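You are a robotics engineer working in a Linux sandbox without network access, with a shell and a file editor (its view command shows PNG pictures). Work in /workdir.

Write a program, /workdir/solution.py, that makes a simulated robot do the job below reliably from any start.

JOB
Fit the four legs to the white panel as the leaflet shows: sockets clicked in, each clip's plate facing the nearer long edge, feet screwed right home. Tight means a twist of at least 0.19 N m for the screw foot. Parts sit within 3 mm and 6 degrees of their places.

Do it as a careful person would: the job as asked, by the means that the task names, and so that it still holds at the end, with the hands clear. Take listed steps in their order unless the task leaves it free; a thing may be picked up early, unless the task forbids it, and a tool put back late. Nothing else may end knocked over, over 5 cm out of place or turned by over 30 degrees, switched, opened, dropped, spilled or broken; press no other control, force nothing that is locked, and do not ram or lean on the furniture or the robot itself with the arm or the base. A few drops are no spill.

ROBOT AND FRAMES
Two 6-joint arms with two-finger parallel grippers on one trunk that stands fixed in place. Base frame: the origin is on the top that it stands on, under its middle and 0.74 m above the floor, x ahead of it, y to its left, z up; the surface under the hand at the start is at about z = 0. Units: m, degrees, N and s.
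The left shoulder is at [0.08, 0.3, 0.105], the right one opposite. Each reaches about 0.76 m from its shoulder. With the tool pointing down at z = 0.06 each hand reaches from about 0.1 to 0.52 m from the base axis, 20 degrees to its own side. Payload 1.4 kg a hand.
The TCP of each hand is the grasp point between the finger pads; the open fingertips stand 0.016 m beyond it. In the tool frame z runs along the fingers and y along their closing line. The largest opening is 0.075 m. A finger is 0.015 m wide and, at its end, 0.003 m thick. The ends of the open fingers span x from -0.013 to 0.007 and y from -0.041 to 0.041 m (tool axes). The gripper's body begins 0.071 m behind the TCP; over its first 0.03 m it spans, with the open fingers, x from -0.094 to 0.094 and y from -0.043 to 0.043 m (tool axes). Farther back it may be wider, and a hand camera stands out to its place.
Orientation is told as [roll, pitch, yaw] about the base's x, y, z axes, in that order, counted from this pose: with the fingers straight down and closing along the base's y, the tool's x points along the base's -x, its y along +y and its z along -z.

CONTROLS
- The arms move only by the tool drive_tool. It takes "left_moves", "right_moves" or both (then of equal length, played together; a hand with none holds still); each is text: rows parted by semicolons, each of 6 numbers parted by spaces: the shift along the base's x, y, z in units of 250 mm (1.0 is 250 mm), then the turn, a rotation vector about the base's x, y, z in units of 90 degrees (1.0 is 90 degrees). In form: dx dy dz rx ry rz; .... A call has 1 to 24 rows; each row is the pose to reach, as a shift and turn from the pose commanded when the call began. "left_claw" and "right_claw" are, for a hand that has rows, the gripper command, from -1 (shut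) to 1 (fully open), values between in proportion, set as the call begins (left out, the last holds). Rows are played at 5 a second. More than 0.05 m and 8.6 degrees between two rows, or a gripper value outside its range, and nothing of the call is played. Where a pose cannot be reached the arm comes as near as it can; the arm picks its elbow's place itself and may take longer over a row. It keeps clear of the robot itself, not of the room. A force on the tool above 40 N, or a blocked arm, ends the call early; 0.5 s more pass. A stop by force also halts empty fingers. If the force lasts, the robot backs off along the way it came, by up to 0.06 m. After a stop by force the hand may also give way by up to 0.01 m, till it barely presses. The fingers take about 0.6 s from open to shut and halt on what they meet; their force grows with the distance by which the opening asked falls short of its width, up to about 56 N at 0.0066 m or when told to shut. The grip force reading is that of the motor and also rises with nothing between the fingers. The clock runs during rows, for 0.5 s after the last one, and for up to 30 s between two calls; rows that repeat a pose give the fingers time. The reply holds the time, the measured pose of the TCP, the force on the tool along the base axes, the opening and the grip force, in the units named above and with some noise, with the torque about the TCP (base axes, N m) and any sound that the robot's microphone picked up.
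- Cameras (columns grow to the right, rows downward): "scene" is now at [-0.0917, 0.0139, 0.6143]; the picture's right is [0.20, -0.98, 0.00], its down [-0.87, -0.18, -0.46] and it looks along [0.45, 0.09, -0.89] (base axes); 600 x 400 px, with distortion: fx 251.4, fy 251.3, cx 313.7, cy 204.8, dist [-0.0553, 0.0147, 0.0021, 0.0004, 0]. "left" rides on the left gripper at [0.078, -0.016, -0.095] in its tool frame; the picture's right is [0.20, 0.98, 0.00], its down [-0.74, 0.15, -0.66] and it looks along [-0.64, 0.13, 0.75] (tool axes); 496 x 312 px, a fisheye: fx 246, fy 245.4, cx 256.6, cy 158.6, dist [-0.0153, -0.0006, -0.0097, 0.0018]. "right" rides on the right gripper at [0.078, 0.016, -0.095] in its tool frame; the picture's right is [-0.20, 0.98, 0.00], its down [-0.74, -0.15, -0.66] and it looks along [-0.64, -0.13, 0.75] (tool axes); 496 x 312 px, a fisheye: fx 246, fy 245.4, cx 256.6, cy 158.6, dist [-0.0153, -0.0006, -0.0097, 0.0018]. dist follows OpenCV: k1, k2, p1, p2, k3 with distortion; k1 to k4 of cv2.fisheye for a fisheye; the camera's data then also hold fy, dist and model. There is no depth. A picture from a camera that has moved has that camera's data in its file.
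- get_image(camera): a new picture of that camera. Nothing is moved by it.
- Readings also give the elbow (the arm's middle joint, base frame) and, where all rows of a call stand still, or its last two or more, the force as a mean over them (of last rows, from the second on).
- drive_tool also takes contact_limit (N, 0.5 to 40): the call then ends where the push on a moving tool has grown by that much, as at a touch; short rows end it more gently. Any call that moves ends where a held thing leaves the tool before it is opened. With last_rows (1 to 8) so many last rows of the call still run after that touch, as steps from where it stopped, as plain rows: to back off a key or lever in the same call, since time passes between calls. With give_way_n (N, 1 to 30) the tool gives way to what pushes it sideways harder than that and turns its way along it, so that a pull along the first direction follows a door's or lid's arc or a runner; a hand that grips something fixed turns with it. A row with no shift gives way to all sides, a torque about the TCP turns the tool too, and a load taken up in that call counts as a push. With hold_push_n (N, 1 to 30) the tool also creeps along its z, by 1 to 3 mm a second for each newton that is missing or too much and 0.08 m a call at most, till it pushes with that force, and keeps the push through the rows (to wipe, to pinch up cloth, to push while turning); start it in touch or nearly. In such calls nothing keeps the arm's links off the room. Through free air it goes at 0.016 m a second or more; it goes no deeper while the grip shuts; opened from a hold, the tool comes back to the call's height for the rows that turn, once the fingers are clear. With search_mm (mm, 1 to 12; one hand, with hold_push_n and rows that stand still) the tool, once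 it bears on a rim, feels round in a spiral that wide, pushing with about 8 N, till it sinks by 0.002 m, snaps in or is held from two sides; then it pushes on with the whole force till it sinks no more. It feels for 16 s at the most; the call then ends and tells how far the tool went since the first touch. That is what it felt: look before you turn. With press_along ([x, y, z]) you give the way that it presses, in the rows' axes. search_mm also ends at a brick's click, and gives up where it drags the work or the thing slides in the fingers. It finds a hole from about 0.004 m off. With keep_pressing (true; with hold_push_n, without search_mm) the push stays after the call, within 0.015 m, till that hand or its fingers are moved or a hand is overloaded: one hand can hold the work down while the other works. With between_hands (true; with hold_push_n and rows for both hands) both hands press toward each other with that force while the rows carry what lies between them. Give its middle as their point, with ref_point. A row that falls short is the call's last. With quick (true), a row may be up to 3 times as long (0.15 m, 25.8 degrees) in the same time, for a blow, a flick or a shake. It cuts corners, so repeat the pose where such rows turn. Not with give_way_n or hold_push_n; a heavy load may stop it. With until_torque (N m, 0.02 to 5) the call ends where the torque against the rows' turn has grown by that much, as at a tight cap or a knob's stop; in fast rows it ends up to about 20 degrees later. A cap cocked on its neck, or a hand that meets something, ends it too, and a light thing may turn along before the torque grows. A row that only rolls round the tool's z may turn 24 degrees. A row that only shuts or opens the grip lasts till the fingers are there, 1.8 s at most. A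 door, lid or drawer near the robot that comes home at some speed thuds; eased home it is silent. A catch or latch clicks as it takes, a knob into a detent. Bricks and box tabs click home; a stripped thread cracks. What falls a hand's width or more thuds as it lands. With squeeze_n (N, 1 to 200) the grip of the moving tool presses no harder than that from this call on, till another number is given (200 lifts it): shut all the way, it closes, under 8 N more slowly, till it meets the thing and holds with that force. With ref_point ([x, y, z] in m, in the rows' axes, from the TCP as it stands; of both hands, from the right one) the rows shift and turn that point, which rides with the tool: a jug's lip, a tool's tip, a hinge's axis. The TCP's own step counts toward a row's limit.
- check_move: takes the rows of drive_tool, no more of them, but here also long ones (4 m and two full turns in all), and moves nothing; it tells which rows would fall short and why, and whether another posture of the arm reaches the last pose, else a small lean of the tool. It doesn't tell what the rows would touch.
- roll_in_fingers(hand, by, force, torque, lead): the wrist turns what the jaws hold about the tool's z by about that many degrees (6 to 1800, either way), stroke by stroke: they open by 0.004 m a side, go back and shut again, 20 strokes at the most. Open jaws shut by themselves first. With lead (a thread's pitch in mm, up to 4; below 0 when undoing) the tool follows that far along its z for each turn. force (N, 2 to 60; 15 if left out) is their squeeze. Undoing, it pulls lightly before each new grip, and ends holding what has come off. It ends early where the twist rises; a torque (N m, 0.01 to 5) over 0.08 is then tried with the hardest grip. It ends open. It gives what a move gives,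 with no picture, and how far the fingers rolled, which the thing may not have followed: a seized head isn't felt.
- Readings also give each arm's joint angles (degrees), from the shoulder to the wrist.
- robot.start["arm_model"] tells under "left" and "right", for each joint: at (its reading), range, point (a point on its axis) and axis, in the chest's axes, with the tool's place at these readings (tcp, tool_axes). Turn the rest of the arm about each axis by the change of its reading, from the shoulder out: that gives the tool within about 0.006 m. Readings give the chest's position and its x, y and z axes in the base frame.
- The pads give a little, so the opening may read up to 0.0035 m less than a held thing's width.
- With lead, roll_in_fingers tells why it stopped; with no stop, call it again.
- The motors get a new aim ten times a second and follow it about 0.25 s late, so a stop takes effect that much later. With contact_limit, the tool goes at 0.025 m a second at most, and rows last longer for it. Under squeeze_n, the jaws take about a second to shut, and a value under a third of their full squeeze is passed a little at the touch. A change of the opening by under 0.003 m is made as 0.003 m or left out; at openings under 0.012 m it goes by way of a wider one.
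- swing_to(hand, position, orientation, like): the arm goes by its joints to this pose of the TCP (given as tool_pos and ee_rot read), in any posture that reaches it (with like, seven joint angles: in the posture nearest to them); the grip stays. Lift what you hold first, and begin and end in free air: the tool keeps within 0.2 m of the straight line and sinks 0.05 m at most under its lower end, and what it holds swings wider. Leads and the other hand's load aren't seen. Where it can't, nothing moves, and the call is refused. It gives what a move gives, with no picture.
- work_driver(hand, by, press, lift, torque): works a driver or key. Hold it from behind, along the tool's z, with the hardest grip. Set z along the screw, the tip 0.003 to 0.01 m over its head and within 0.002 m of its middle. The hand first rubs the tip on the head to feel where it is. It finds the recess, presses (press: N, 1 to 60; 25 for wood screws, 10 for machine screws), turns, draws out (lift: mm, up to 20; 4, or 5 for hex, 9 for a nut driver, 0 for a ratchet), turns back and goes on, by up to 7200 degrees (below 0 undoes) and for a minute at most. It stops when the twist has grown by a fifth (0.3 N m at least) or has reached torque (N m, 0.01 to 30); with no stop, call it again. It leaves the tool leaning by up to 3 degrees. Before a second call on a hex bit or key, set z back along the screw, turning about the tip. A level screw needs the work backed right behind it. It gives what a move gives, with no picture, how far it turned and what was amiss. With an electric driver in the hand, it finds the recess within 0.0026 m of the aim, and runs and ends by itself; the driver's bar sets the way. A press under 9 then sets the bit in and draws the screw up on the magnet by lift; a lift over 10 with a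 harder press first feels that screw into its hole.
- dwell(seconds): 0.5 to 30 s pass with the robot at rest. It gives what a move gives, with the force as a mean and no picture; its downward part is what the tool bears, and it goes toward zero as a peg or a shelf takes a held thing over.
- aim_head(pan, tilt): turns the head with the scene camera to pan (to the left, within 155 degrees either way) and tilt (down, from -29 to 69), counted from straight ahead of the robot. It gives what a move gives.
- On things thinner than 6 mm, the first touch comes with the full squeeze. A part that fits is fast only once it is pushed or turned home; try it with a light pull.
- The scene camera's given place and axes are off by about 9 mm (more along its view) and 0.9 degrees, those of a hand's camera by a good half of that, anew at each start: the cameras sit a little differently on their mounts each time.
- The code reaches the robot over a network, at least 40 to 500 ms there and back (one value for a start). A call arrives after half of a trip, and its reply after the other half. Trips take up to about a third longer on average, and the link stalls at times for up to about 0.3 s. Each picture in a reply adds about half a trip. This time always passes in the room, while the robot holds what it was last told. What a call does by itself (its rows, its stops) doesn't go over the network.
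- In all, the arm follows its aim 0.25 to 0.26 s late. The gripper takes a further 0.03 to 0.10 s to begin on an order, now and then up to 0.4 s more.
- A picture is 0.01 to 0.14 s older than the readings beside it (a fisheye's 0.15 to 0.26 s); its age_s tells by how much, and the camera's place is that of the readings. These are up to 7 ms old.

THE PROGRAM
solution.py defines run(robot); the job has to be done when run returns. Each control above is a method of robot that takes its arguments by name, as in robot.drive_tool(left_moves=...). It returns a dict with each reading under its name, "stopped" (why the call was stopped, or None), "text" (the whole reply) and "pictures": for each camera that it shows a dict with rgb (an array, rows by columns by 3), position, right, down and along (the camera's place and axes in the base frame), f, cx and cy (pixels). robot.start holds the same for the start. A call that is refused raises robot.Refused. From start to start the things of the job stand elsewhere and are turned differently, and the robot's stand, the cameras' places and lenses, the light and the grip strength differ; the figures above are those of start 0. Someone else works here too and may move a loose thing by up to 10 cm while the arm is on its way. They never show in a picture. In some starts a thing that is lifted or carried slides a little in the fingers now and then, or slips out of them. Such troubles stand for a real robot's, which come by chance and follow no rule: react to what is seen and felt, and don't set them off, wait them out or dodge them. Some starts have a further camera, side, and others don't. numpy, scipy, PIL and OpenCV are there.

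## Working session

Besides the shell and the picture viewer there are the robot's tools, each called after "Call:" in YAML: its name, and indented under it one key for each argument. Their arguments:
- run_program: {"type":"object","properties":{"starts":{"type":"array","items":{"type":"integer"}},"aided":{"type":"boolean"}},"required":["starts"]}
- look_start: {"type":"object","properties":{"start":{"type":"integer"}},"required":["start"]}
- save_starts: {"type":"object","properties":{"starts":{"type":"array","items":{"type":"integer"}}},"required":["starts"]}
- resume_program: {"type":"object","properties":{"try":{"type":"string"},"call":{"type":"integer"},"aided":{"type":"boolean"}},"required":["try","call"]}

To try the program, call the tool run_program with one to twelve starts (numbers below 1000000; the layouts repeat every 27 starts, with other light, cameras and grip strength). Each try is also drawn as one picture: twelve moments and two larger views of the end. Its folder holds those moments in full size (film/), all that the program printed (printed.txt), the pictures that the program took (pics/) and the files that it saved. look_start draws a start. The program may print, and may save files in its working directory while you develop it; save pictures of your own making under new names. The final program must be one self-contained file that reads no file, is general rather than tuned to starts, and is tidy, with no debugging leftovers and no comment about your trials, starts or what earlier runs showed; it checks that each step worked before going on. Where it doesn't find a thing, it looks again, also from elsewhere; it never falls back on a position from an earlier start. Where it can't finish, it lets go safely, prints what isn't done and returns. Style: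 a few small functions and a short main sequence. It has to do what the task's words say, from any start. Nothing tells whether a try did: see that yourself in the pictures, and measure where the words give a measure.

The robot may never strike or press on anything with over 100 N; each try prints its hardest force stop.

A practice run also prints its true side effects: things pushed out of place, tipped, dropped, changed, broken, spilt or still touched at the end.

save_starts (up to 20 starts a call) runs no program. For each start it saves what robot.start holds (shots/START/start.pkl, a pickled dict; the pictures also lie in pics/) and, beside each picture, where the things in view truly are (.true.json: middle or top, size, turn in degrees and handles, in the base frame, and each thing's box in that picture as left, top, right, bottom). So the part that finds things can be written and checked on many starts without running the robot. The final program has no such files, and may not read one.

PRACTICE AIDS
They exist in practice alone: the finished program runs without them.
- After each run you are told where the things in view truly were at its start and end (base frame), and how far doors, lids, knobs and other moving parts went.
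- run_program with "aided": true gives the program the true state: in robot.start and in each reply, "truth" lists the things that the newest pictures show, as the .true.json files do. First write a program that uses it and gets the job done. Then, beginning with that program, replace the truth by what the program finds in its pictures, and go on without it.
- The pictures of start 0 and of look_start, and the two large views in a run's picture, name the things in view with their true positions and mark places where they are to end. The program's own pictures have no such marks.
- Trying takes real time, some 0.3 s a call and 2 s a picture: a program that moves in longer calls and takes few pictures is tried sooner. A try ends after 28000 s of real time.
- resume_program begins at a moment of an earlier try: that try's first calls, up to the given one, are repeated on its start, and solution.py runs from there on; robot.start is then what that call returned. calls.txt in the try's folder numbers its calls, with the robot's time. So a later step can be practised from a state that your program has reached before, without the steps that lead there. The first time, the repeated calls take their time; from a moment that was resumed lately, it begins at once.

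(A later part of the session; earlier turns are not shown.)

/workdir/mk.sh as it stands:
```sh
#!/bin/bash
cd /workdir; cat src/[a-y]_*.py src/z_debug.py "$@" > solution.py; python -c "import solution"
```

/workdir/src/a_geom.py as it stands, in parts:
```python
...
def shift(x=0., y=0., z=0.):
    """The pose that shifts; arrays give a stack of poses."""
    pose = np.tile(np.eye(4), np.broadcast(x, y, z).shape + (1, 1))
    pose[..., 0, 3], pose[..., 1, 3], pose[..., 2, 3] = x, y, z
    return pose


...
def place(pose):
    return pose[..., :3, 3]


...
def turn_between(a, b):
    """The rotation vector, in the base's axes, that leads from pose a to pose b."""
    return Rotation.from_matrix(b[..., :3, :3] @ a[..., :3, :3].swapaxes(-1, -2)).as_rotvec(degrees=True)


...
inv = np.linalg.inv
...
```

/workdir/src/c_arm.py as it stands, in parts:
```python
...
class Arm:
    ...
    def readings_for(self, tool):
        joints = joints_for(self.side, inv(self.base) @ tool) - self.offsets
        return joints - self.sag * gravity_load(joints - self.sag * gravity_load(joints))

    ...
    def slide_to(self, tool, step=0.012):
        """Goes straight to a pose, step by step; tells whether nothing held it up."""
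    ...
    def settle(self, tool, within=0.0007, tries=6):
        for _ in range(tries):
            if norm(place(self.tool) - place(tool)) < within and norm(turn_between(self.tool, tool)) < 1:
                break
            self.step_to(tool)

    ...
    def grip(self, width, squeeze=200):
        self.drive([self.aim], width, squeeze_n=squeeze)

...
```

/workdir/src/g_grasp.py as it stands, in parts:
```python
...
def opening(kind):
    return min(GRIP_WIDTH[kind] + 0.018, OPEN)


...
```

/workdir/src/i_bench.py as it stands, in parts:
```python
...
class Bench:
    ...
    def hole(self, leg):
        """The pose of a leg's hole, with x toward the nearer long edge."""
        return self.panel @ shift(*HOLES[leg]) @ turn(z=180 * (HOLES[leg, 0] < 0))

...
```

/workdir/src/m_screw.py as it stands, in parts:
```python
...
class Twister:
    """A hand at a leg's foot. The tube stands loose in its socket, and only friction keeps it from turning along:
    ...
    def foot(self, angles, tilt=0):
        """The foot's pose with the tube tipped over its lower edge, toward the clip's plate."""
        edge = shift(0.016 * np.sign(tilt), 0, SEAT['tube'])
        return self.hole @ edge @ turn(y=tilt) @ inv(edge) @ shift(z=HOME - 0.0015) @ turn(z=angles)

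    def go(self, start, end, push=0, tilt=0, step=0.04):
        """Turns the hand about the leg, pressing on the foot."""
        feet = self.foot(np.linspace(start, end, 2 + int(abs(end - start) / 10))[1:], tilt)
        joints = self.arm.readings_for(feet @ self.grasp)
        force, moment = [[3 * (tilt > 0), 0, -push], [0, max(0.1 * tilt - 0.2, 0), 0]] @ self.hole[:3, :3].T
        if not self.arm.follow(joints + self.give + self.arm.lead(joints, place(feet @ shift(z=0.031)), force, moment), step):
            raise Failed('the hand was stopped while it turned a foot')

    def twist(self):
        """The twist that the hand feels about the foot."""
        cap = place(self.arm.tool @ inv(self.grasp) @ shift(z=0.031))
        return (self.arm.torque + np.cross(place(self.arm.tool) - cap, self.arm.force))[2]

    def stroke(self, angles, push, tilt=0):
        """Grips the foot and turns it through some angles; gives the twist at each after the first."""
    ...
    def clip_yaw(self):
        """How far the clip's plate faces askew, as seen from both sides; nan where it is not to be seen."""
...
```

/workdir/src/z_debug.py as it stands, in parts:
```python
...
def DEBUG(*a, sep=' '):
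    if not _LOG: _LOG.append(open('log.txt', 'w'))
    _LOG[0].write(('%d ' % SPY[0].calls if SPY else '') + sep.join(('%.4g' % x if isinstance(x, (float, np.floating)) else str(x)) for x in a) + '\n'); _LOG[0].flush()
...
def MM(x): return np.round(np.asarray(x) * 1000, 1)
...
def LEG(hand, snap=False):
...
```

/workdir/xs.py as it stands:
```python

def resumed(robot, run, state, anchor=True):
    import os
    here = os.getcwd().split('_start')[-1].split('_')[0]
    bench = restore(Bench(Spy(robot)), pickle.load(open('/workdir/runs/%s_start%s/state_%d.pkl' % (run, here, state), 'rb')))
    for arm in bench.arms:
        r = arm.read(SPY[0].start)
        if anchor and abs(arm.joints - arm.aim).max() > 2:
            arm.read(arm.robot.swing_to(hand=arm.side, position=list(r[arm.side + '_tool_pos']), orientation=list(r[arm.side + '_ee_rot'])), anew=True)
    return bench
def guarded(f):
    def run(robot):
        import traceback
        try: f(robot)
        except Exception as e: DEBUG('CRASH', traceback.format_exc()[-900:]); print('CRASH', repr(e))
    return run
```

Call:
resume_program:
  try: "032_start5"
  call: 1232

```text
start 5: the program ran to its end; ended at 1312 s after 94 calls; force stops 0; side effects: none; picture: runs/035_start5/film.png
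truly, at the start (base frame, m): leg tube middle [0.362, 0.613, 0.048], turned 151.0 degrees; plinth clip middle [0.254, -0.146, 0.035], turned -83.0 degrees; leg tube middle [-0.018, 0.365, 0.048], turned 134.0 degrees; plinth clip middle [0.208, -0.217, 0.035], turned -86.0 degrees; leg tube middle [0.401, 0.313, 0.048], turned -42.0 degrees; plinth clip middle [0.209, -0.295, 0.035], turned -90.0 degrees; leg tube middle [0.06, 0.537, 0.048], turned 78.0 degrees; plinth clip middle [0.209, -0.37, 0.035], turned -90.0 degrees; leg socket middle [0.231, 0.291, 0.022], turned -171.0 degrees; screw foot middle [0.147, -0.005, 0.019], turned 135.0 degrees; leg socket middle [0.215, 0.42, 0.034], turned -90.0 degrees; screw foot middle [0.421, -0.09, 0.019], turned -72.0 degrees; leg socket middle [0.215, 0.495, 0.034], turned -90.0 degrees; screw foot middle [0.334, -0.439, 0.019], turned 38.0 degrees; leg socket middle [0.392, 0.537, 0.02], turned -44.0 degrees; screw foot middle [0.224, -0.494, 0.019], turned -84.0 degrees
truly, at the end (base frame, m): leg tube middle [0.215, 0.0, 0.071], turned 37.0 degrees; plinth clip middle [0.361, 0.0, 0.055], turned 96.0 degrees; leg tube middle [0.216, 0.2, 0.071], turned -70.0 degrees; plinth clip middle [0.36, 0.2, 0.055], turned 95.0 degrees; leg tube middle [0.355, 0.0, 0.07], turned 15.0 degrees; plinth clip middle [0.209, 0.199, 0.055], turned -83.0 degrees; leg tube middle [0.355, 0.2, 0.071], turned -27.0 degrees; plinth clip middle [0.21, 0.0, 0.055], turned -85.0 degrees; leg socket middle [0.215, 0.2, 0.026], turned -120.0 degrees; screw foot middle [0.147, -0.005, 0.019], turned 135.0 degrees; leg socket middle [0.355, 0.2, 0.026], turned -154.0 degrees; screw foot middle [0.421, -0.09, 0.019], turned -72.0 degrees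; leg socket middle [0.355, 0.0, 0.026], turned 175.0 degrees; screw foot middle [0.355, 0.0, 0.114], turned -135.0 degrees; leg socket middle [0.215, 0.0, 0.026], turned -99.0 degrees; screw foot middle [0.224, -0.494, 0.019], turned -84.0 degrees
```

```bash
cd /workdir; cut -c1-260 runs/035_start5/log.txt | grep -v "^left_\|^right_\|^chest\|^head" | head -80
```

```text
1129 screw leg 0 risk 1.444 left half 60 lean 25 [-46.  18.  81.  55.  -3.  -5.]
1135 lean 10 [-45.  37.  51.  81.  -1.  -4.]
1136 push 20 F [ 0.7 -0.8 19.4] [ 0.03 -0.01 -0.04] lag 52.4 rot 8.613 [-0.1  5.6  3.1 -0.1 -0.5 -0.2] z 140.2
1137 push 26 F [-1.   1.1 23.4] [ 0.04 -0.05  0.  ] lag 67 rot 10.94 [ 0.   7.   4.4 -0.4 -0.5 -0.1] z 138.7
1138 push 28 F [-0.6  0.9 25.3] [-0.03  0.   -0.03] lag 71.2 rot 11.63 [ 0.   7.6  4.4 -0.4 -0.4 -0.1] z 137.7
1139 push 29 F [-2.1  1.4 25.1] [-0.03 -0.04 -0.03] lag 72.7 rot 11.88 [ 0.1  7.6  4.8 -0.5 -0.4 -0. ] z 136.5
1140 push 30 F [-1.   1.2 24.6] [-0.01  0.02 -0.03] lag 73.7 rot 12.14 [-0.   7.7  4.8 -0.4 -0.4 -0.1] z 134.7
1141 push 31 F [-1.1 -0.6 27.4] [ 0.   -0.03 -0.02] lag 76.5 rot 12.59 [ 0.   8.   5.  -0.4 -0.4 -0.1] z 134.9
1142 push 32 F [-1.5  1.1 26.6] [-0.04 -0.11  0.01] lag 77.7 rot 12.75 [-0.   7.9  5.5 -0.6 -0.5 -0.1] z 133.3
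1143 push 33 F [-1.7  1.4 27.1] [-0.09 -0.04  0.  ] lag 80.1 rot 13.09 [ 0.   8.   5.8 -0.8 -0.4 -0.1] z 133
1144 push 34 F [ 0.9 -0.2 30.4] [-0.03  0.   -0.01] lag 82.7 rot 13.76 [ 0.1  8.7  5.3 -0.3 -0.5 -0.1] z 133.1
1145 push 35 F [-0.8  0.9 30.1] [ 0.01 -0.05 -0.02] lag 85.1 rot 14.21 [ 0.   9.   5.4 -0.2 -0.5 -0.2] z 132.8
1146 push 36 F [ 0.   0.1 32.2] [-0.01 -0.01  0.01] lag 87.6 rot 14.66 [ 0.1  9.3  5.5 -0.2 -0.5 -0.1] z 132.7
1147 push 37 F [ 0.   0.2 32.3] [-0.03 -0.06 -0.01] lag 90.2 rot 15.02 [ 0.   9.4  6.  -0.4 -0.5 -0.1] z 132.6
1148 push 38 F [ 0.9 -1.1 35.3] [ 0.01 -0.08  0.  ] lag 92.7 rot 15.57 [ 0.   9.9  5.8 -0.2 -0.5 -0.1] z 132.5
1149 !! drive_tool stopped in row 1 (left hand): the arm was blocked; the commanded pose is now the measured one
1149 stopped 39 F [ 0.1 -0.8  4.1] [-0.06  0.02 -0.04] lag 0 rot 0 [0. 0. 0. 0. 0. 0.] z 142.5
1149 t: 1245.2
left joints allow a turn about the tool's z of: [120.0, -110.0]
stops so far: 1
stopped in row 1 (left hand): the arm was blocked; the commanded pose is now the measured one
1155 lean 15 [-46.  29.  63.  71.  -2.  -5.]
1156 push 20 F [ 0.7 -0.4 22.1] [ 0.04 -0.03  0.  ] lag 55 rot 11.03 [ 0.2  5.2  3.5  2.4  0.3 -0.2] z 136.9
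1157 push 26 F [-1.1  1.7 25.3] [-0.08 -0.07 -0.02] lag 68 rot 13.74 [ 0.2  6.2  4.7  2.9  0.3 -0.1] z 132.1
1158 push 28 F [-0.7  0.4 28.1] [-0.06 -0.08 -0.02] lag 73.4 rot 14.94 [ 0.2  6.7  5.1  3.2  0.3 -0.1] z 131.6
1159 push 29 F [-0.1  0.7 28.7] [-0.01 -0.11  0.02] lag 76.1 rot 15.35 [ 0.1  6.7  5.6  3.1  0.2 -0.3] z 131.3
1160 push 30 F [ 1.  -0.6 30.9] [-0.05 -0.1   0.  ] lag 78.7 rot 16.05 [ 0.1  7.1  5.5  3.4  0.3 -0.1] z 131.2
1161 push 31 F [ 0.2 -0.8 30.8] [-0.04 -0.09  0.01] lag 81.5 rot 16.56 [ 0.1  7.3  5.8  3.4  0.2 -0.2] z 131.1
1162 push 32 F [-2.7  1.9 29.3] [-0.04 -0.09 -0.03] lag 83.9 rot 17.06 [ 0.1  7.7  5.9  3.5  0.2 -0.1] z 130.9
1163 push 33 F [-1.3  1.3 31.7] [-0.03 -0.14  0.  ] lag 86.8 rot 17.66 [ 0.1  7.9  6.3  3.6  0.2 -0.2] z 130.8
1164 push 34 F [-2.   0.3 32.2] [-0.07 -0.17 -0.02] lag 89.1 rot 18.07 [ 0.   8.1  6.5  3.5  0.1 -0.1] z 130.6
1165 push 35 F [-1.2  1.8 33.2] [-0.03 -0.16  0.  ] lag 91.8 rot 18.67 [ 0.2  8.3  6.7  3.6  0.2 -0.2] z 130.3
1166 !! drive_tool stopped in row 1 (left hand): the arm was blocked; the commanded pose is now the measured one
1166 stopped 36 F [-0.2 -1.8  3. ] [ 0.   -0.01  0.01] lag 0 rot 0 [0. 0. 0. 0. 0. 0.] z 141.2
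1168 !! drive_tool  left hand out of reach, approached as far as the arm can: row 1 (row 1: the arm can't take that pose from this posture; short by 0.0 m and 3.0 degrees
1173 lean 15 [-46.  29.  63.  71.  -2.  -5.]
1174 push 20 F [-0.4  0.9 19.3] [0.01 0.   0.01] lag 56.8 rot 11.67 [ 0.   5.7  3.   3.  -0.2  0.1] z 138.6
1175 push 28 F [-1.7  0.9 24.4] [-0.02 -0.07  0.  ] lag 76.4 rot 15.58 [ 0.   7.4  4.8  3.4 -0.1  0.1] z 135.2
1176 push 29 F [ 0.2 -0.8 26.2] [-0.04 -0.05  0.01] lag 79.1 rot 16.18 [ 0.   7.6  5.   3.6 -0.1  0.1] z 134.9
1177 push 28 F [-1.   0.9 24.5] [-0.04 -0.08 -0.01] lag 75.7 rot 15.28 [ 0.   7.1  5.   3.1 -0.1  0.1] z 134.5
1178 push 29 F [-0.3  0.  25.9] [-0.09 -0.08  0.02] lag 78.9 rot 16.08 [ 0.1  7.6  5.   3.5 -0.1  0.2] z 134.8
1179 push 28 F [-0.6  0.8 24.2] [-0.03 -0.09 -0.02] lag 76.6 rot 15.39 [-0.1  7.1  5.2  3.1 -0.2  0. ] z 135.3
1180 push 29 F [-0.2 -0.8 26.1] [ 0.   -0.05  0.02] lag 79 rot 16.18 [ 0.1  7.7  4.8  3.6 -0.1  0.1] z 135
1181 push 28 F [-1.6  0.7 25.7] [-0.03 -0.07  0.03] lag 76.7 rot 15.68 [-0.   7.5  4.7  3.5 -0.2  0. ] z 135.6
1182 push 29 F [-1.4  0.6 24.2] [-0.09 -0.1   0.02] lag 76.9 rot 15.68 [-0.1  7.4  4.9  3.4 -0.1  0.1] z 132.9
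1183 push 28 F [ 0.5 -1.1 24.4] [-0.03 -0.03  0.02] lag 76.9 rot 15.68 [-0.   7.4  4.8  3.5 -0.2  0. ] z 135.7
1184 push 29 F [-0.5  0.8 24.4] [-0.03 -0.11  0.01] lag 76.6 rot 15.68 [-0.   7.4  4.8  3.5 -0.1  0.1] z 132.5
1185 push 28 F [-0.9  0.9 24.2] [-0.05 -0.08  0.02] lag 76 rot 15.38 [ 0.   7.2  5.   3.2 -0.1  0.1] z 134.9
1186 push 29 F [ 0.6 -0.6 25.3] [-0.06 -0.03  0.  ] lag 79 rot 16.18 [ 0.1  7.7  4.8  3.6 -0.1  0.1] z 134.9
1187 push 28 F [ 0.1 -0.5 24.9] [-0.03 -0.08  0.03] lag 76.8 rot 15.59 [-0.   7.3  4.9  3.3 -0.2  0.1] z 135.6
1188 push 29 F [-0.2 -0.2 27. ] [-0.03 -0.04  0.  ] lag 79 rot 16.18 [ 0.   7.7  4.9  3.6 -0.1  0.1] z 134.9
1189 push 28 F [ 0.  -0.1 25.2] [-0.04 -0.06 -0.02] lag 76.9 rot 15.59 [-0.1  7.3  4.9  3.3 -0.2  0.1] z 135.7
1190 push 29 F [ 0.3  0.1 25.8] [-0.03 -0.05 -0.02] lag 79 rot 16.28 [-0.   7.8  4.6  3.8 -0.1  0.1] z 134.9
1199 lean 35 [-47.   8.  97.  39.  -4.  -5.]
1200 push 20 F [ 0.4  0.  16.7] [-0.14 -0.1   0.03] lag 99.8 rot 21.83 [ 0.1  5.5  4.6 11.7  0.5  0.1] z 135.8
1201 push 21 F [-0.5 -0.3 18.4] [-0.12 -0.13 -0.01] lag 103.3 rot 22.79 [ 0.1  5.8  4.7 12.3  0.5  0.1] z 134.4
1202 push 22 F [ 0.3  0.7 18.4] [-0.15 -0.19 -0.03] lag 107.5 rot 23.65 [ 0.1  5.8  5.1 12.8  0.5  0. ] z 133.2
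1203 push 23 F [ 0.1 -0.2 18.5] [-0.17 -0.19 -0.01] lag 111 rot 24.62 [ 0.   6.   5.2 13.4  0.4 -0. ] z 132
1204 push 24 F [ 0.1 -1.1 20.1] [-0.16 -0.17 -0.01] lag 114.6 rot 25.48 [ 0.1  6.   5.4 14.   0.6  0.1] z 130
1205 push 25 F [ 0.7 -0.9 20.6] [-0.19 -0.22 -0.02] lag 118.6 rot 26.45 [ 0.   6.2  5.7 14.5  0.5  0.1] z 129
1206 push 26 F [ 0.8 -0.8 23. ] [-0.17 -0.21  0.04] lag 123.2 rot 27.61 [ 0.   6.5  5.9 15.2  0.6  0. ] z 128.8
1207 push 27 F [ 0.4 -0.4 22.5] [-0.23 -0.19 -0.03] lag 127.6 rot 28.68 [ 0.1  6.7  6.2 15.7  0.6  0.1] z 128.5
1208 push 28 F [ 0.7 -1.7 24.1] [-0.17 -0.18 -0.02] lag 132.3 rot 29.84 [-0.   7.   6.4 16.4  0.6  0. ] z 128.5
1209 push 29 F [ 0.5 -0.5 23.8] [-0.16 -0.19  0.02] lag 136.6 rot 31 [-0.   7.4  6.6 17.   0.8  0.1] z 128.3
1210 push 30 F [ 1.3 -1.4 25.8] [-0.16 -0.23 -0.03] lag 140.9 rot 32.07 [ 0.   7.6  6.8 17.6  0.7  0. ] z 128
1211 push 31 F [ 0.6 -0.7 27.2] [-0.18 -0.21 -0.02] lag 145.1 rot 33.13 [ 0.1  7.9  7.1 18.1  0.7  0.1] z 127.7
1212 push 32 F [-0.2 -0.1 26.4] [-0.21 -0.29 -0.03] lag 149.4 rot 34.3 [-0.   8.2  7.3 18.8  0.7  0. ] z 127.6
1213 push 33 F [ 0.  -0.4 28.2] [-0.27 -0.24  0.  ] lag 153.7 rot 35.35 [ 0.2  8.4  7.6 19.3  0.8  0. ] z 127.2
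1214 push 34 F [ 0.9 -1.4 30.2] [-0.2  -0.26 -0.03] lag 158 rot 36.42 [ 0.   8.6  8.  19.8  0.8  0.1] z 127.2
1215 push 35 F [ 0.8 -0.6 30.1] [-0.27 -0.23 -0.02] lag 162.2 rot 37.59 [ 0.1  8.9  8.2 20.5  0.9  0.1] z 127
1216 push 36 F [-0.3 -0.2 30.8] [-0.27 -0.28  0.03] lag 166.2 rot 38.65 [-0.   9.2  8.5 21.   0.8  0. ] z 126.7
1217 push 37 F [-1.1 -1.  31.8] [-0.23 -0.26  0.  ] lag 170.4 rot 39.72 [-0.   9.4  8.8 21.6  0.8  0.1] z 126.4
1218 push 38 F [ 0.6 -0.8 33. ] [-0.27 -0.32 -0.02] lag 174.4 rot 40.89 [ 0.   9.7  9.  22.2  0.9  0.2] z 126.3
1219 push 39 F [ 0.2 -0.6 34. ] [-0.25 -0.29 -0.01] lag 178.5 rot 42.05 [ 0.  10.   9.2 22.9  0.9  0.1] z 126.1
```

```bash
cd /workdir; cat > x18.py <<'E'
@guarded
def run(robot):
    bench = resumed(robot, '032', 1127)
    hand = Twister(bench, 0); arm = hand.arm; hand.angle = 60
    def show(tag, pic=True):
        P = inv(hand.hole) @ arm.tool @ inv(hand.grasp)
        DEBUG(tag, 'cap', MM(place(P @ shift(z=0.031))), 'rot', turn_between(np.eye(4), P).round(1), 'F', (arm.force @ hand.hole[:3, :3]).round(1), 'tw %.2f' % hand.twist(), LEG(hand, True) if pic else '')
    for push, tilt in (24, 6), (24, 8), (28, 7), (30, 7), (31, 8):
        DEBUG('---', push, tilt)
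        hand.go(hand.angle, 22); arm.settle(hand.foot(22) @ hand.grasp, 0.0015, 2); arm.grip(0)
        hand.go(22, 22, 0.85 * push, step=0.015)
        hand.give = arm.joints - arm.readings_for(hand.foot(22) @ hand.grasp)
        try:
            hand.go(22, 22, push, tilt, 0.005); show('tilt')
            A = np.linspace(22, -22, 5)
            for a, b in zip(A, A[1:]): hand.go(a, b, push, tilt); show('turn %d' % b, b < -20 or b == 0)
            hand.go(-22, -22, 0.9 * push, step=0.01)
        except Failed: show('stopped')
        hand.give = 0; hand.angle = -22
        hand.go(-22, -22, 2, step=0.015); arm.grip(opening('foot')); show('open')
E
./mk.sh xs.py x18.py
```

```text
(no output)
```

Call:
resume_program:
  try: "032_start5"
  call: 1232
  aided: true

```text
start 5: the program ran to its end; ended at 1307 s after 80 calls; force stops 0; side effects: none; picture: runs/036_start5/film.png
truly, at the start (base frame, m): leg tube middle [0.362, 0.613, 0.048], turned 151.0 degrees; plinth clip middle [0.254, -0.146, 0.035], turned -83.0 degrees; leg tube middle [-0.018, 0.365, 0.048], turned 134.0 degrees; plinth clip middle [0.208, -0.217, 0.035], turned -86.0 degrees; leg tube middle [0.401, 0.313, 0.048], turned -42.0 degrees; plinth clip middle [0.209, -0.295, 0.035], turned -90.0 degrees; leg tube middle [0.06, 0.537, 0.048], turned 78.0 degrees; plinth clip middle [0.209, -0.37, 0.035], turned -90.0 degrees; leg socket middle [0.231, 0.291, 0.022], turned -171.0 degrees; screw foot middle [0.147, -0.005, 0.019], turned 135.0 degrees; leg socket middle [0.215, 0.42, 0.034], turned -90.0 degrees; screw foot middle [0.421, -0.09, 0.019], turned -72.0 degrees; leg socket middle [0.215, 0.495, 0.034], turned -90.0 degrees; screw foot middle [0.334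, -0.439, 0.019], turned 38.0 degrees; leg socket middle [0.392, 0.537, 0.02], turned -44.0 degrees; screw foot middle [0.224, -0.494, 0.019], turned -84.0 degrees
truly, at the end (base frame, m): leg tube middle [0.215, 0.0, 0.071], turned 37.0 degrees; plinth clip middle [0.36, -0.003, 0.055], turned 61.0 degrees; leg tube middle [0.216, 0.2, 0.071], turned -70.0 degrees; plinth clip middle [0.36, 0.2, 0.055], turned 95.0 degrees; leg tube middle [0.355, 0.0, 0.071], turned 179.0 degrees; plinth clip middle [0.209, 0.199, 0.055], turned -83.0 degrees; leg tube middle [0.355, 0.2, 0.071], turned -27.0 degrees; plinth clip middle [0.21, 0.0, 0.055], turned -85.0 degrees; leg socket middle [0.215, 0.2, 0.026], turned -120.0 degrees; screw foot middle [0.147, -0.005, 0.019], turned 135.0 degrees; leg socket middle [0.355, 0.2, 0.026], turned -154.0 degrees; screw foot middle [0.421, -0.09, 0.019], turned -72.0 degrees; leg socket middle [0.355, 0.0, 0.026], turned 145.0 degrees; screw foot middle [0.355, 0.0, 0.114], turned 7.0 degrees; leg socket middle [0.215, 0.0, 0.026], turned -99.0 degrees; screw foot middle [0.224, -0.494, 0.019], turned -84.0 degrees
```

```bash
cd /workdir; cut -c1-200 runs/036_start5/log.txt
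```

```text
1129 screw leg 0 risk 1.444 left half 60 lean 25 [-46.  18.  81.  55.  -3.  -5.]
1129 --- 24 6
1135 tilt cap [  6.2   1.8 100.2] rot [ 2.6  6.4 21.8] F [-4.1  1.1 23.1] tw 0.01 c 5/5 f -135/6 s 175/0 t 15/6 z 0.115 rel 210
1136 turn 11 cap [  7.3   2.8 100. ] rot [ 1.9  7.  12.3] F [-0.8 -1.6 22.9] tw 0.17 
1138 turn 0 cap [ 7.4  3.5 99.9] rot [1.3 7.2 1.8] F [-2.1 -0.8 23.7] tw 0.24 c 5/5 f -155/6 s 174/1 t 9/6 z 0.115 rel 196
1139 turn -11 cap [  7.9   4.1 100.1] rot [ 0.6  7.3 -8.8] F [-3.3 -0.6 22.2] tw 0.19 
1141 turn -22 cap [  8.7   4.  100. ] rot [ -0.1   7.4 -19.6] F [-3.1  0.3 22.2] tw 0.22 c 3/6 f -176/7 s 173/1 t -4/7 z 0.115 rel 188
1145 open cap [ -0.7   1.4 105.1] rot [  0.2   0.4 -21.9] F [-1.5  0.7  0.2] tw 0.03 c 2/0 f -178/0 s 173/0 t -7/0 z 0.114 rel 189
1145 --- 24 8
1150 tilt cap [ 10.5   0.1 102.7] rot [ 3.2  8.2 21.7] F [-3.6  0.3 22.3] tw -0.03 c 3/7 f -178/8 s 173/1 t -7/8 z 0.115 rel 189
1151 turn 11 cap [ 11.1   2.1 102.6] rot [ 2.   9.2 13.8] F [-1.8  0.5 23.3] tw 0.31 
1153 turn 0 cap [ 11.2   2.8 102.4] rot [1.2 9.3 2.7] F [-1.2  0.7 23.4] tw 0.21 c -6/5 f 162/8 s 166/2 t -26/8 z 0.115 rel 188
1154 turn -11 cap [ 11.7   3.1 102.5] rot [ 0.5  9.6 -8.2] F [-1.9  0.  23.5] tw 0.22 
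1156 turn -22 cap [ 11.7   3.6 102.4] rot [ -0.5   9.5 -19.3] F [-1.7  1.6 22.3] tw 0.20 c -8/5 f 140/8 s 164/2 t -48/8 z 0.115 rel 188
1160 open cap [ -1.8   1.1 106.5] rot [  0.3   0.5 -21.9] F [ 0.4 -0.3  0.5] tw 0.02 c -8/0 f 138/0 s 163/0 t -50/0 z 0.114 rel 188
1160 --- 28 7
1166 tilt cap [ 6.4  2.5 95.5] rot [ 3.4  7.9 22.2] F [-3.7  0.7 26. ] tw 0.01 c -8/6 f 138/6 s 163/1 t -50/6 z 0.114 rel 188
1167 turn 11 cap [ 7.6  4.  95.5] rot [ 2.5  8.8 14.2] F [-1.2 -1.8 26.4] tw 0.34 
1169 turn 0 cap [ 7.7  4.6 95.7] rot [1.8 9.1 3.1] F [-1.6 -0.8 26.9] tw 0.25 c -13/6 f 118/7 s 160/1 t -70/7 z 0.115 rel 188
1170 turn -11 cap [ 7.6  4.9 95.4] rot [ 1.2  9.  -8.1] F [-2.2  0.9 25.4] tw 0.23 
1172 turn -22 cap [ 8.8  4.9 95.6] rot [  0.4   9.3 -18.9] F [-3.4 -0.7 23.7] tw 0.23 c -15/5 f 96/7 s 158/1 t -91/7 z 0.115 rel 187
1176 open cap [ -0.9   2.1 105.3] rot [  0.3   0.5 -21.7] F [0.2 0.6 0.1] tw 0.02 c -15/0 f 94/0 s 158/0 t -94/0 z 0.114 rel 188
1176 --- 30 7
1182 tilt cap [ 6.6  1.7 95.6] rot [ 3.6  7.7 22.2] F [-3.6  0.2 27.2] tw 0.00 c -14/6 f 94/6 s 158/1 t -94/6 z 0.115 rel 188
1183 turn 11 cap [ 7.4  3.  95.6] rot [ 2.7  8.7 14.1] F [-1.9 -2.2 27.7] tw 0.30 
1185 turn 0 cap [ 7.6  3.4 95.6] rot [2.2 9.  3.2] F [-1.3 -1.3 26.9] tw 0.31 c -17/5 f 75/7 s 156/1 t -113/7 z 0.115 rel 188
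1186 turn -11 cap [ 7.9  3.7 95.7] rot [ 1.4  9.1 -8. ] F [-3.4 -0.4 26.6] tw 0.25 
1188 turn -22 cap [ 8.2  4.  95.5] rot [  0.6   9.2 -19.1] F [-3.4  0.5 27.2] tw 0.25 c -23/3 f 53/7 s 151/1 t -135/7 z 0.115 rel 188
1192 open cap [ -1.8   2.4 104.5] rot [  0.5   0.7 -21.7] F [-0.  -0.6  0. ] tw 0.04 c -22/0 f 50/0 s 151/0 t -138/0 z 0.114 rel 188
1192 --- 31 8
1197 tilt cap [ 7.5  1.7 97.1] rot [ 3.8  9.2 21.7] F [-3.8  1.8 30.1] tw 0.03 c -22/6 f 50/7 s 151/1 t -138/7 z 0.115 rel 188
1198 turn 11 cap [ 7.9  4.2 97.1] rot [ 2.8 10.  13.8] F [-3.3  0.8 28.9] tw 0.33 
1200 turn 0 cap [ 8.3  5.  97.1] rot [ 1.9 10.5  2.9] F [-1.2 -1.5 31.3] tw 0.31 c -28/4 f 32/7 s 147/1 t -157/7 z 0.115 rel 189
1201 turn -11 cap [ 8.7  5.8 97.1] rot [ 1.1 10.6 -7.9] F [-2.   0.4 30.3] tw 0.29 
1203 turn -22 cap [ 9.1  6.4 97.1] rot [  0.2  10.6 -18.9] F [-3.6  0.3 29.5] tw 0.20 c -31/4 f 10/7 s 145/1 t -178/7 z 0.115 rel 188
1207 open cap [ -1.4   3.6 108.2] rot [  0.1   0.5 -21.6] F [ 0.   0.3 -0.1] tw -0.01 c -30/0 f 7/0 s 145/0 t 179/0 z 0.114 rel 188
```

```bash
cd /workdir; cat > x18.py <<'E'
@guarded
def run(robot):
    import os
    bench = resumed(robot, '032', 1127 if os.getcwd().endswith('5') else 1379)
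    hand = Twister(bench, 0); arm = hand.arm; hand.angle = 60
    hand.stroke(np.linspace(22, -22, 5), 25, 6); hand.clip_yaw()
    hand.stroke([6, -3, -7], 27, 7); hand.clip_yaw()
    for a, push, tilt in (-6, 10, -4.5), (6, 10, -4.5), (-6, 10, -3.5), (6, 10, -3.5), (-6, 10, -5.5), (6, 10, -5.5), (-3, 10, -4.5), (3, 10, -4.5), (-10, 10, -4.5), (10, 10, -4.5):
        hand.stroke([a, -a], push, tilt); hand.clip_yaw()
    hand.go(hand.angle, 0); arm.slide_to(hand.above)
E
./mk.sh xs.py x18.py
```

```text
(no output)
```

Call:
resume_program:
  try: "032_start5"
  call: 1232
  aided: true

```text
start 5: the program ran to its end; ended at 1482 s after 210 calls; force stops 0; side effects: none; picture: runs/037_start5/film.png
truly, at the start (base frame, m): leg tube middle [0.362, 0.613, 0.048], turned 151.0 degrees; plinth clip middle [0.254, -0.146, 0.035], turned -83.0 degrees; leg tube middle [-0.018, 0.365, 0.048], turned 134.0 degrees; plinth clip middle [0.208, -0.217, 0.035], turned -86.0 degrees; leg tube middle [0.401, 0.313, 0.048], turned -42.0 degrees; plinth clip middle [0.209, -0.295, 0.035], turned -90.0 degrees; leg tube middle [0.06, 0.537, 0.048], turned 78.0 degrees; plinth clip middle [0.209, -0.37, 0.035], turned -90.0 degrees; leg socket middle [0.231, 0.291, 0.022], turned -171.0 degrees; screw foot middle [0.147, -0.005, 0.019], turned 135.0 degrees; leg socket middle [0.215, 0.42, 0.034], turned -90.0 degrees; screw foot middle [0.421, -0.09, 0.019], turned -72.0 degrees; leg socket middle [0.215, 0.495, 0.034], turned -90.0 degrees; screw foot middle [0.334, -0.439, 0.019], turned 38.0 degrees; leg socket middle [0.392, 0.537, 0.02], turned -44.0 degrees; screw foot middle [0.224, -0.494, 0.019], turned -84.0 degrees
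truly, at the end (base frame, m): leg tube middle [0.215, 0.0, 0.071], turned 37.0 degrees; plinth clip middle [0.361, 0.0, 0.055], turned 91.0 degrees; leg tube middle [0.216, 0.2, 0.071], turned -70.0 degrees; plinth clip middle [0.36, 0.2, 0.055], turned 95.0 degrees; leg tube middle [0.355, 0.0, 0.071], turned -20.0 degrees; plinth clip middle [0.209, 0.199, 0.055], turned -83.0 degrees; leg tube middle [0.355, 0.2, 0.071], turned -27.0 degrees; plinth clip middle [0.21, 0.0, 0.055], turned -85.0 degrees; leg socket middle [0.215, 0.2, 0.026], turned -120.0 degrees; screw foot middle [0.147, -0.005, 0.019], turned 135.0 degrees; leg socket middle [0.355, 0.2, 0.026], turned -154.0 degrees; screw foot middle [0.421, -0.09, 0.019], turned -72.0 degrees; leg socket middle [0.355, 0.0, 0.026], turned 170.0 degrees; screw foot middle [0.355, 0.0, 0.114], turned 168.0 degrees; leg socket middle [0.215, 0.0, 0.026], turned -99.0 degrees; screw foot middle [0.224, -0.494, 0.019], turned -84.0 degrees
```

```bash
cd /workdir; cut -c1-200 runs/037_start5/log.txt
```

```text
1129 screw leg 0 risk 1.444 left half 60 lean 25 [-46.  18.  81.  55.  -3.  -5.]
1139    stroke 22 -22 25 6 [0.18 0.17 0.22 0.26] [-3.   0.2 23.4] [-2.3  4.2 -8.8] c 3/6 f -176/7 s 173/1 t -4/7 z 0.115 rel 188
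1148   clip 0.4412 2.883 [ 0.2 -0.  -1.2] c 2/0 f -178/0 s 173/0 t -6/0 z 0.114 rel 188
1156    stroke 6 -7 27 7 [0.37 0.3 ] [-3.3  0.1 23.7] [ -3.8   3.2 -12.5] c 1/5 f 171/7 s 171/1 t -17/7 z 0.115 rel 188
1165   clip 0.4282 0.276 [-0.1 -0.1 -1.1] c 0/0 f 169/0 s 171/0 t -19/0 z 0.114 rel 188
1173    stroke -6 6 10 -4.5 [-0.1] [0.7 0.8 8.7] [ 0.3  0.9 -1.9] c -1/0 f -180/4 s 171/0 t -8/4 z 0.115 rel 188
1182   clip 0.4408 -0.4135 [-1.   0.2 -1.3] c -1/0 f -179/0 s 171/0 t -7/0 z 0.114 rel 188
1190    stroke 6 -6 10 -4.5 [0.12] [ 0.7 -1.3 10.9] [-2.2 -2.8 -3.7] c 0/0 f 170/5 s 171/0 t -18/5 z 0.115 rel 188
1199   clip 0.3986 0.0612 [-0.9 -0.4 -0.7] c 0/0 f 169/0 s 170/0 t -19/0 z 0.114 rel 188
1206    stroke -6 6 10 -3.5 [-0.08] [-0.5  0.6  8.6] [ 0.1  0.5 -2.9] c 0/0 f -180/3 s 171/0 t -8/3 z 0.115 rel 188
1215   clip 0.3538 -0.953 [-1.1 -0.2 -1.5] c -1/0 f -179/0 s 171/0 t -7/0 z 0.114 rel 188
1223    stroke 6 -6 10 -3.5 [0.08] [ 1.3 -1.4 11.1] [-1.6 -0.8 -2.4] c 0/0 f 170/4 s 170/0 t -18/4 z 0.115 rel 188
1232   clip 0.4051 -0.1705 [-0.4 -0.7 -1.8] c 0/0 f 169/0 s 170/0 t -19/0 z 0.114 rel 188
1240    stroke -6 6 10 -5.5 [-0.12] [1.9 0.5 7.8] [-0.5 -0.  -1. ] c 9/1 f -180/5 s 171/0 t -8/5 z 0.115 rel 188
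1249   clip 0.4042 11.93 [-0.9 -0.5 -0.9] c 11/0 f -179/0 s 171/0 t -7/0 z 0.114 rel 188
1257    stroke 6 -6 10 -5.5 [0.11] [ 0.8 -0.8 10.6] [-0.9 -1.7 -2.4] c 1/0 f 170/5 s 171/0 t -18/5 z 0.115 rel 188
1266   clip 0.4186 0.6267 [-0.7 -0.7 -1.2] c 0/0 f 169/0 s 170/0 t -19/0 z 0.114 rel 188
1274    stroke -3 3 10 -4.5 [-0.09] [0.2 0.8 9.5] [-0.1  0.7 -1.3] c 0/0 f 174/4 s 170/0 t -14/4 z 0.115 rel 188
1283   clip 0.3985 0.6764 [-0.9 -0.5 -1.7] c 0/0 f 174/0 s 171/0 t -14/0 z 0.114 rel 188
1291    stroke 3 -3 10 -4.5 [0.05] [ 1.4 -1.  10.9] [-1.3 -1.1 -1.5] c 0/0 f 169/4 s 170/0 t -19/4 z 0.115 rel 188
1300   clip 0.4131 0.1347 [-0.5 -0.4 -1.3] c 0/0 f 168/0 s 170/0 t -20/0 z 0.114 rel 188
1307    stroke -10 10 10 -4.5 [-0.14] [ 0.7  0.9 10.1] [-0.7  0.8 -2. ] c 0/0 f -173/4 s 171/0 t -1/4 z 0.115 rel 188
1316   clip 0.3842 0.6168 [-0.4 -0.2 -1.7] c -1/0 f -172/0 s 171/0 t 0/0 z 0.114 rel 188
1323    stroke 10 -10 10 -4.5 [0.07] [0.5 0.7 9.8] [-1.2 -1.2 -1.3] c 0/0 f 170/5 s 170/0 t -19/4 z 0.115 rel 189
1332   clip 0.4269 -0.1805 [-0.5 -0.6 -1.2] c 0/0 f 168/0 s 170/0 t -20/0 z 0.114 rel 188
```

```bash
cd /workdir; awk '/move clip/{f=1} /move foot/{f=0} f' runs/032_start17/log.txt | grep -v "^   \(socket\|tube\|foot\|clip\)\| site \| look \| grasp lean" | cut -c1-160 | head -110
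```

```text
560 move clip leg 0 risk 16.81 right [ 0.2703 -0.2952  0.037 ] [0.11 0.   0.  ]
576   shut [-0.2  0.4 -0.9] [-0.7  0.6 -2.4] 40.3
581   load 0.6475 [ 0.3  0.  -1.3] [-1.8 -0.6 -0.3] 40.3 [ 0.264 -0.295  0.084] tilt 2 yaw 178.2 | ok off [3 0 4] tilt 0 yaw 177
581   carry risk inf [ 78.  13. 102.  61.   1.  20.]
584   load 0.7095 [-0.6  0.   1.5] [1.9 0.8 1. ] 40.3 [ 0.108 -0.009  0.053] tilt 2 yaw -121.2 | ok off [1 0 2] tilt 3 yaw -121
592   down [-0.1 -0.4  0.9] [-0.4 -0.8  7.8]
598 move clip leg 0 risk 8.657 left [ 0.1098 -0.0004  0.0106] direct
615   shut [-0.2  0.4 -0.3] [-0.2  0.8 -1.2] 39.6
620   load 0.5286 [ 0.9 -0.1 -0.9] [1.2 1.5 1.2] 39.6 [ 0.106 -0.005  0.056] tilt 1 yaw -121.2 | ok off [-1  1  1] tilt 0 yaw -121
620   carry risk 2.92 [-46.  36.  46.  82. -25. -59.]
625   load 0.4285 [ 0.2 -0.3 -0.5] [-0.1 -0.7 -0.4] 39.6 [0.412 0.002 0.144] tilt 1 yaw 5.8 | ok off [2 1 1] tilt 1 yaw 6
625   under [0.407 0.002 0.071] tilt 0 | ok off [2 2 0] tilt 1 yaw 91
625   mouth 0.4743 [1.5 0.3 0. ]
633    hop [ 0. -0.] False [ 0.6 -1.1  0.6] [ 0.2 -0.2  3.6]
640    hop [0.  0.3] False [ 0.9 -1.4  0.9] [ 1.1 -2.6  5.1]
647    hop [0.  0.3] False [0.2 0.2 1. ] [ 2.  -2.4  3.4]
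655    hop [-0.6 -0. ] False [ 0.5 -1.9  0.3] [-2.1  2.2  3.3]
663    hop [-0.6 -0. ] False [ 1.7 -2.   0.7] [ 0.4 -2.5  4.6]
668   load 0.396 [ 0.2  0.1 -0.8] [-0.7  1.5 -0.3] 39.6 [0.413 0.002 0.144] tilt 1 yaw 6.0 | ok off [1 1 1] tilt 1 yaw 5
679    hop [-0.6  0. ] True [-0.5 -0.6 -9.4] [ 1.6 -1.4  0.5]
686   seated [ 0.9  1.3 38.7] [-0.8 -1.5  8.4]
686 FAILED a clip sticks on the way to its place
693   carry risk inf [ -90.   11.  106.   69.  -28. -102.]
696   load 0.3984 [-0.1  0.6  0.2] [0.5 3.1 0.1] 39.6 [0.118 0.001 0.052] tilt 3 yaw -0.6 | ok off [1 2 2] tilt 3 yaw -2
698 !! drive_tool  left hand out of reach, approached as far as the arm can: row 1 (row 1: the arm would meet the robot's body; short by 0.01 m and 1.0 degrees)
699   down [ 0.5  2.2 25.6] [-0.8  1.2  1.1]
793 survey
793 move clip leg 0 risk 16.77 right [ 0.2685 -0.371   0.0376] [0.11 0.   0.  ]
808   shut [-0.  -0.5 -0.2] [ 0.4  0.8 -0.6] 40.3
813   load 0.6509 [-0.3 -1.   0.5] [-0.2 -0.7 -0. ] 40.3 [ 0.263 -0.371  0.084] tilt 2 yaw -179.4 | ok off [4 0 4] tilt 0 yaw -180
813   carry risk 3.734 [ 78.  13. 102.  61.  -0.  19.]
816   load 0.6633 [-0.4  1.2 -0.7] [0.1 0.6 0.2] 40.3 [ 0.106 -0.007  0.055] tilt 1 yaw -120.4 | ok off [0 0 2] tilt 1 yaw -121
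820   down [-0.1 -0.9 19.1] [ 0.8  2.1 11.5]
826 move clip leg 0 risk 6.014 left [ 0.1096 -0.0019  0.0289] direct
845   shut [ 0.3  0.1 -0.7] [ 0.   0.3 -0.8] 39.6
850   load 0.4913 [-1.3  0.8  0.5] [1.3 1.3 1.9] 39.6 [ 0.105 -0.01   0.074] tilt 1 yaw -124.2 | ok off [-1 -2  1] tilt 0 yaw -120
850   carry risk inf [-51.  38.  46.  86. -37. -75.]
855   load 0.2568 [ 1.4 -1.2 -2.6] [ 0.6 -0.3  1.6] 39.6 [ 0.411 -0.001  0.146] tilt 1 yaw 3.6 | ok off [3 1 2] tilt 1 yaw 9
855   under [0.407 0.002 0.072] tilt 0 | ok off [1 2 1] tilt 1 yaw 93
855   mouth 0.6645 [1.2 0.8 1.3]
865    hop [0. 0.] True [ 0.1  1.  -8.3] [ 1.2 -2.2  1.3]
875   seated [-0.6  0.9  0.3] [ 0.8 -2.9  5. ]
887   fitted 0.242 [0.3 1.1 0.1] [0.1 0.8 4.2] [0.413 0.003 0.054] tilt 1 yaw 9.5 | ok off [2 1 0] tilt 0 yaw 10
888 CHECKPOINT
888 move clip leg 1 risk 12.22 right [ 0.2703 -0.2206  0.0358] [0.13 0.06 0.  ]
904   shut [-0.4 -0.1 -0.4] [-0.8 -0.3 -2.4] 40.3
909   load 0.6024 [ 0.4 -0.9  0.3] [0.9 0.1 1.8] 40.3 [ 0.264 -0.221  0.082] tilt 1 yaw -179.3 | ok off [3 1 2] tilt 0 yaw -180
909   carry risk 6.537 [ 79.  26.  84.  65.  -3. -12.]
912   load 0.6365 [-0.4  1.5 -1. ] [0.  0.3 0.9] 40.3 [0.13  0.053 0.056] tilt 0 yaw -91.3 | ok off [0 0 2] tilt 1 yaw -91
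921   down [-0.  -0.   1.5] [-0.1  0.5  6.8]
927 move clip leg 1 risk 3.702 left [0.13   0.06   0.0109] direct
944   shut [-0.8  0.3  0.4] [-0.7  0.1  0.2] 40.3
949   load 0.4593 [ 0.9  0.5 -1.1] [0.3 0.7 1. ] 40.3 [0.13  0.054 0.055] tilt 1 yaw -91.0 | ok off [1 1 2] tilt 0 yaw -90
949   carry risk 1.142 [-16.  16.  75.  75.  -4. -21.]
954   load 0.5864 [-0.7 -0.1  0.8] [-0.  -1.2 -0.1] 40.3 [0.412 0.202 0.143] tilt 1 yaw 5.4 | ok off [0 2 1] tilt 1 yaw 7
954   under [0.405 0.202 0.071] tilt 0 | ok off [0 2 0] tilt 0 yaw 19
954   mouth 0.2316 [-0.1  0.4  0. ]
962    hop [0. 0.] False [0.6 1.5 0.2] [ 0.9 -1.   6. ]
972    hop [0. 0.] True [ -0.2   0.6 -11.1] [ 1.1 -0.1  1.9]
982   seated [-0.1  0.1  1.3] [ 0.8 -0.6  3.5]
993   fitted 0.2553 [ 0.  -0.   0.5] [-0.1 -0.3  1.3] [0.412 0.202 0.055] tilt 0 yaw 6.6 | ok off [0 2 0] tilt 0 yaw 6
994 CHECKPOINT
994 move clip leg 2 risk 1.821 right [ 0.2676 -0.1449  0.036 ] direct
1012   shut [ 0.4 -0.8  0. ] [0.6 0.7 1.1] 39.6
1017   load 0.6129 [-1.4 -0.8  1.1] [-0.  -0.   1.3] 39.6 [ 0.263 -0.146  0.08 ] tilt 1 yaw 179.2 | ok off [4 0 1] tilt 0 yaw 179
1017   carry risk 1.084 [58. 10. 82. 70. 15. 40.]
1022   load 0.5168 [ 1.  -0.9 -0.9] [ 1.7 -0.4  0.7] 39.6 [ 0.259 -0.002  0.147] tilt 1 yaw -176.1 | ok off [2 0 1] tilt 1 yaw -175
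1022   under [ 0.267 -0.     0.07 ] tilt 0 | ok off [2 1 0] tilt 1 yaw 63
1022   mouth 0.4424 [ 1.  -1.1 -0. ]
1032    hop [ 0. -0.] True [  0.6  -0.6 -10.1] [-0.4 -0.1  0.2]
1042   seated [-0.3  0.5  1. ] [-1.3 -0.3  4.7]
1053   fitted 0.3617 [ 0.5 -1.3  0.8] [0.3 0.5 1.4] [ 0.26  -0.002  0.055] tilt 1 yaw -173.3 | ok off [ 1  0 -1] tilt 1 yaw -174
1054 CHECKPOINT
1054 FAILED no clip can be got to its place
1149 survey
1149 FAILED no clip can be got to its place
1244 survey
1244 move clip leg 3 risk 7.215 left [ 0.115  -0.0024  0.0097] direct
1264   shut [-0.7  0.3 -0.2] [-1.   1.2 -0.3] 39.6
1269   load 0.4154 [-0.3  0.7 -0.1] [ 0.6 -0.6  0.2] 39.6 [ 0.119 -0.002  0.054] tilt 1 yaw -1.2 | ok off [-1 -1  0] tilt 0 yaw -1
1269   carry risk 1.369 [-28. -14. 105.  75. -11. -41.]
1275   load 0.6272 [ 0.8 -0.3 -1. ] [-0.5  0.2 -0.5] 39.6 [0.258 0.2   0.147] tilt 1 yaw -174.0 | ok off [-1  1  1] tilt 1 yaw -174
1275   under [0.266 0.201 0.071] tilt 0 | ok off [1 1 0] tilt 1 yaw -167
1275   mouth 0.3589 [0.6 0.3 0. ]
1284    hop [0. 0.] False [ 1.8  1.3 -0.2] [-3.1  0.8 10.5]
1293    hop [0. 0.] False [0.6 0.  0.4] [-0.8 -0.3  7.3]
1300    hop [-0.6  0. ] False [-0.2 -0.   0.4] [-1.2  0.   5.6]
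1310    hop [-0.6  0.6] True [ -2.5   1.  -16. ] [-0.1  0.3  0.2]
1320   seated [0.4 0.1 0.6] [-0.2 -0.5  8.2]
1331   fitted 0.2997 [0.7 1.3 0.8] [-0.8  0.7  1.3] [0.259 0.201 0.055] tilt 1 yaw -173.4 | ok off [2 1 0] tilt 1 yaw -176
1332 CHECKPOINT
```

```bash
cd /workdir; for s in 0 1 4 5 12 17; do echo == $s; awk '/ move /{k=$3; n=0} / hop /{n++} / fitted /{printf "%s:%d(%.2f) ", substr(k,1,1), n, $3} /FAILED/{printf "[%s] ", $0}' runs/032_start$s/log.txt | cut -c1-600; echo; done; grep -h " load " runs/032_start*/log.txt | awk '{print $3}' | sort -n | head -12 | tr '\n' ' '
```

```text
== 0
s:1(0.79) s:2(0.75) s:1(0.76) [332 FAILED the fingers met something at a socket] [440 FAILED the fingers met something at a socket] [548 FAILED the fingers met something at a socket] [656 FAILED the fingers met something at a socket] 

== 1
s:2(0.79) s:5(0.77) s:1(0.79) s:1(0.77) t:1(0.67) t:6(0.68) t:1(0.68) t:1(0.65) c:4(0.23) c:2(0.24) [884 FAILED a clip sticks on the way to its place] 

== 4
s:1(0.81) s:1(0.75) s:1(0.80) [314 FAILED the fingers met something at a socket] [421 FAILED the fingers met something at a socket] [514 FAILED no socket can be got to its place] [623 FAILED the fingers met something at a socket] 

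== 5
s:1(0.78) s:1(0.77) s:1(0.77) s:1(0.78) t:2(0.65) t:6(0.64) t:1(0.66) t:1(0.67) c:7(0.35) c:3(0.24) c:2(0.52) c:2(0.39) f:1(0.81) [1237 FAILED the hand was stopped while it turned a foot] [1435 FAILED the hand was stopped while it turned a foot] [1631 FAILED the hand was stopped while it turned a foot] [1827 FAILED the hand was stopped while it turned a foot] 

== 12
s:1(0.79) s:1(0.76) s:1(0.78) s:1(0.77) t:1(0.67) t:1(0.61) t:1(0.68) t:1(0.67) c:1(0.34) c:3(0.26) c:1(0.08) [806 FAILED a clip is no longer where it was] [900 FAILED no clip can be got to its place] [995 FAILED no clip can be got to its place] [1090 FAILED no clip can be got to its place] 

== 17
s:1(0.80) s:1(0.83) s:1(0.77) s:1(0.80) t:1(0.62) t:1(0.61) t:1(0.64) t:1(0.62) [686 FAILED a clip sticks on the way to its place] c:1(0.24) c:2(0.26) c:1(0.36) [1054 FAILED no clip can be got to its place] [1149 FAILED no clip can be got to its place] c:4(0.30) f:1(0.76) [1485 FAILED the hand was stopped while it turned a foot] [1684 FAILED the hand was stopped while it turned a foot] [1888 FAILED the hand was stopped while it turned a foot] [2087 FAILED the hand was stopped while it turned a foot] 

0.2568 0.3572 0.3756 0.396 0.3984 0.4008 0.4016 0.402 0.4154 0.4206 0.4285 0.4414 
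```

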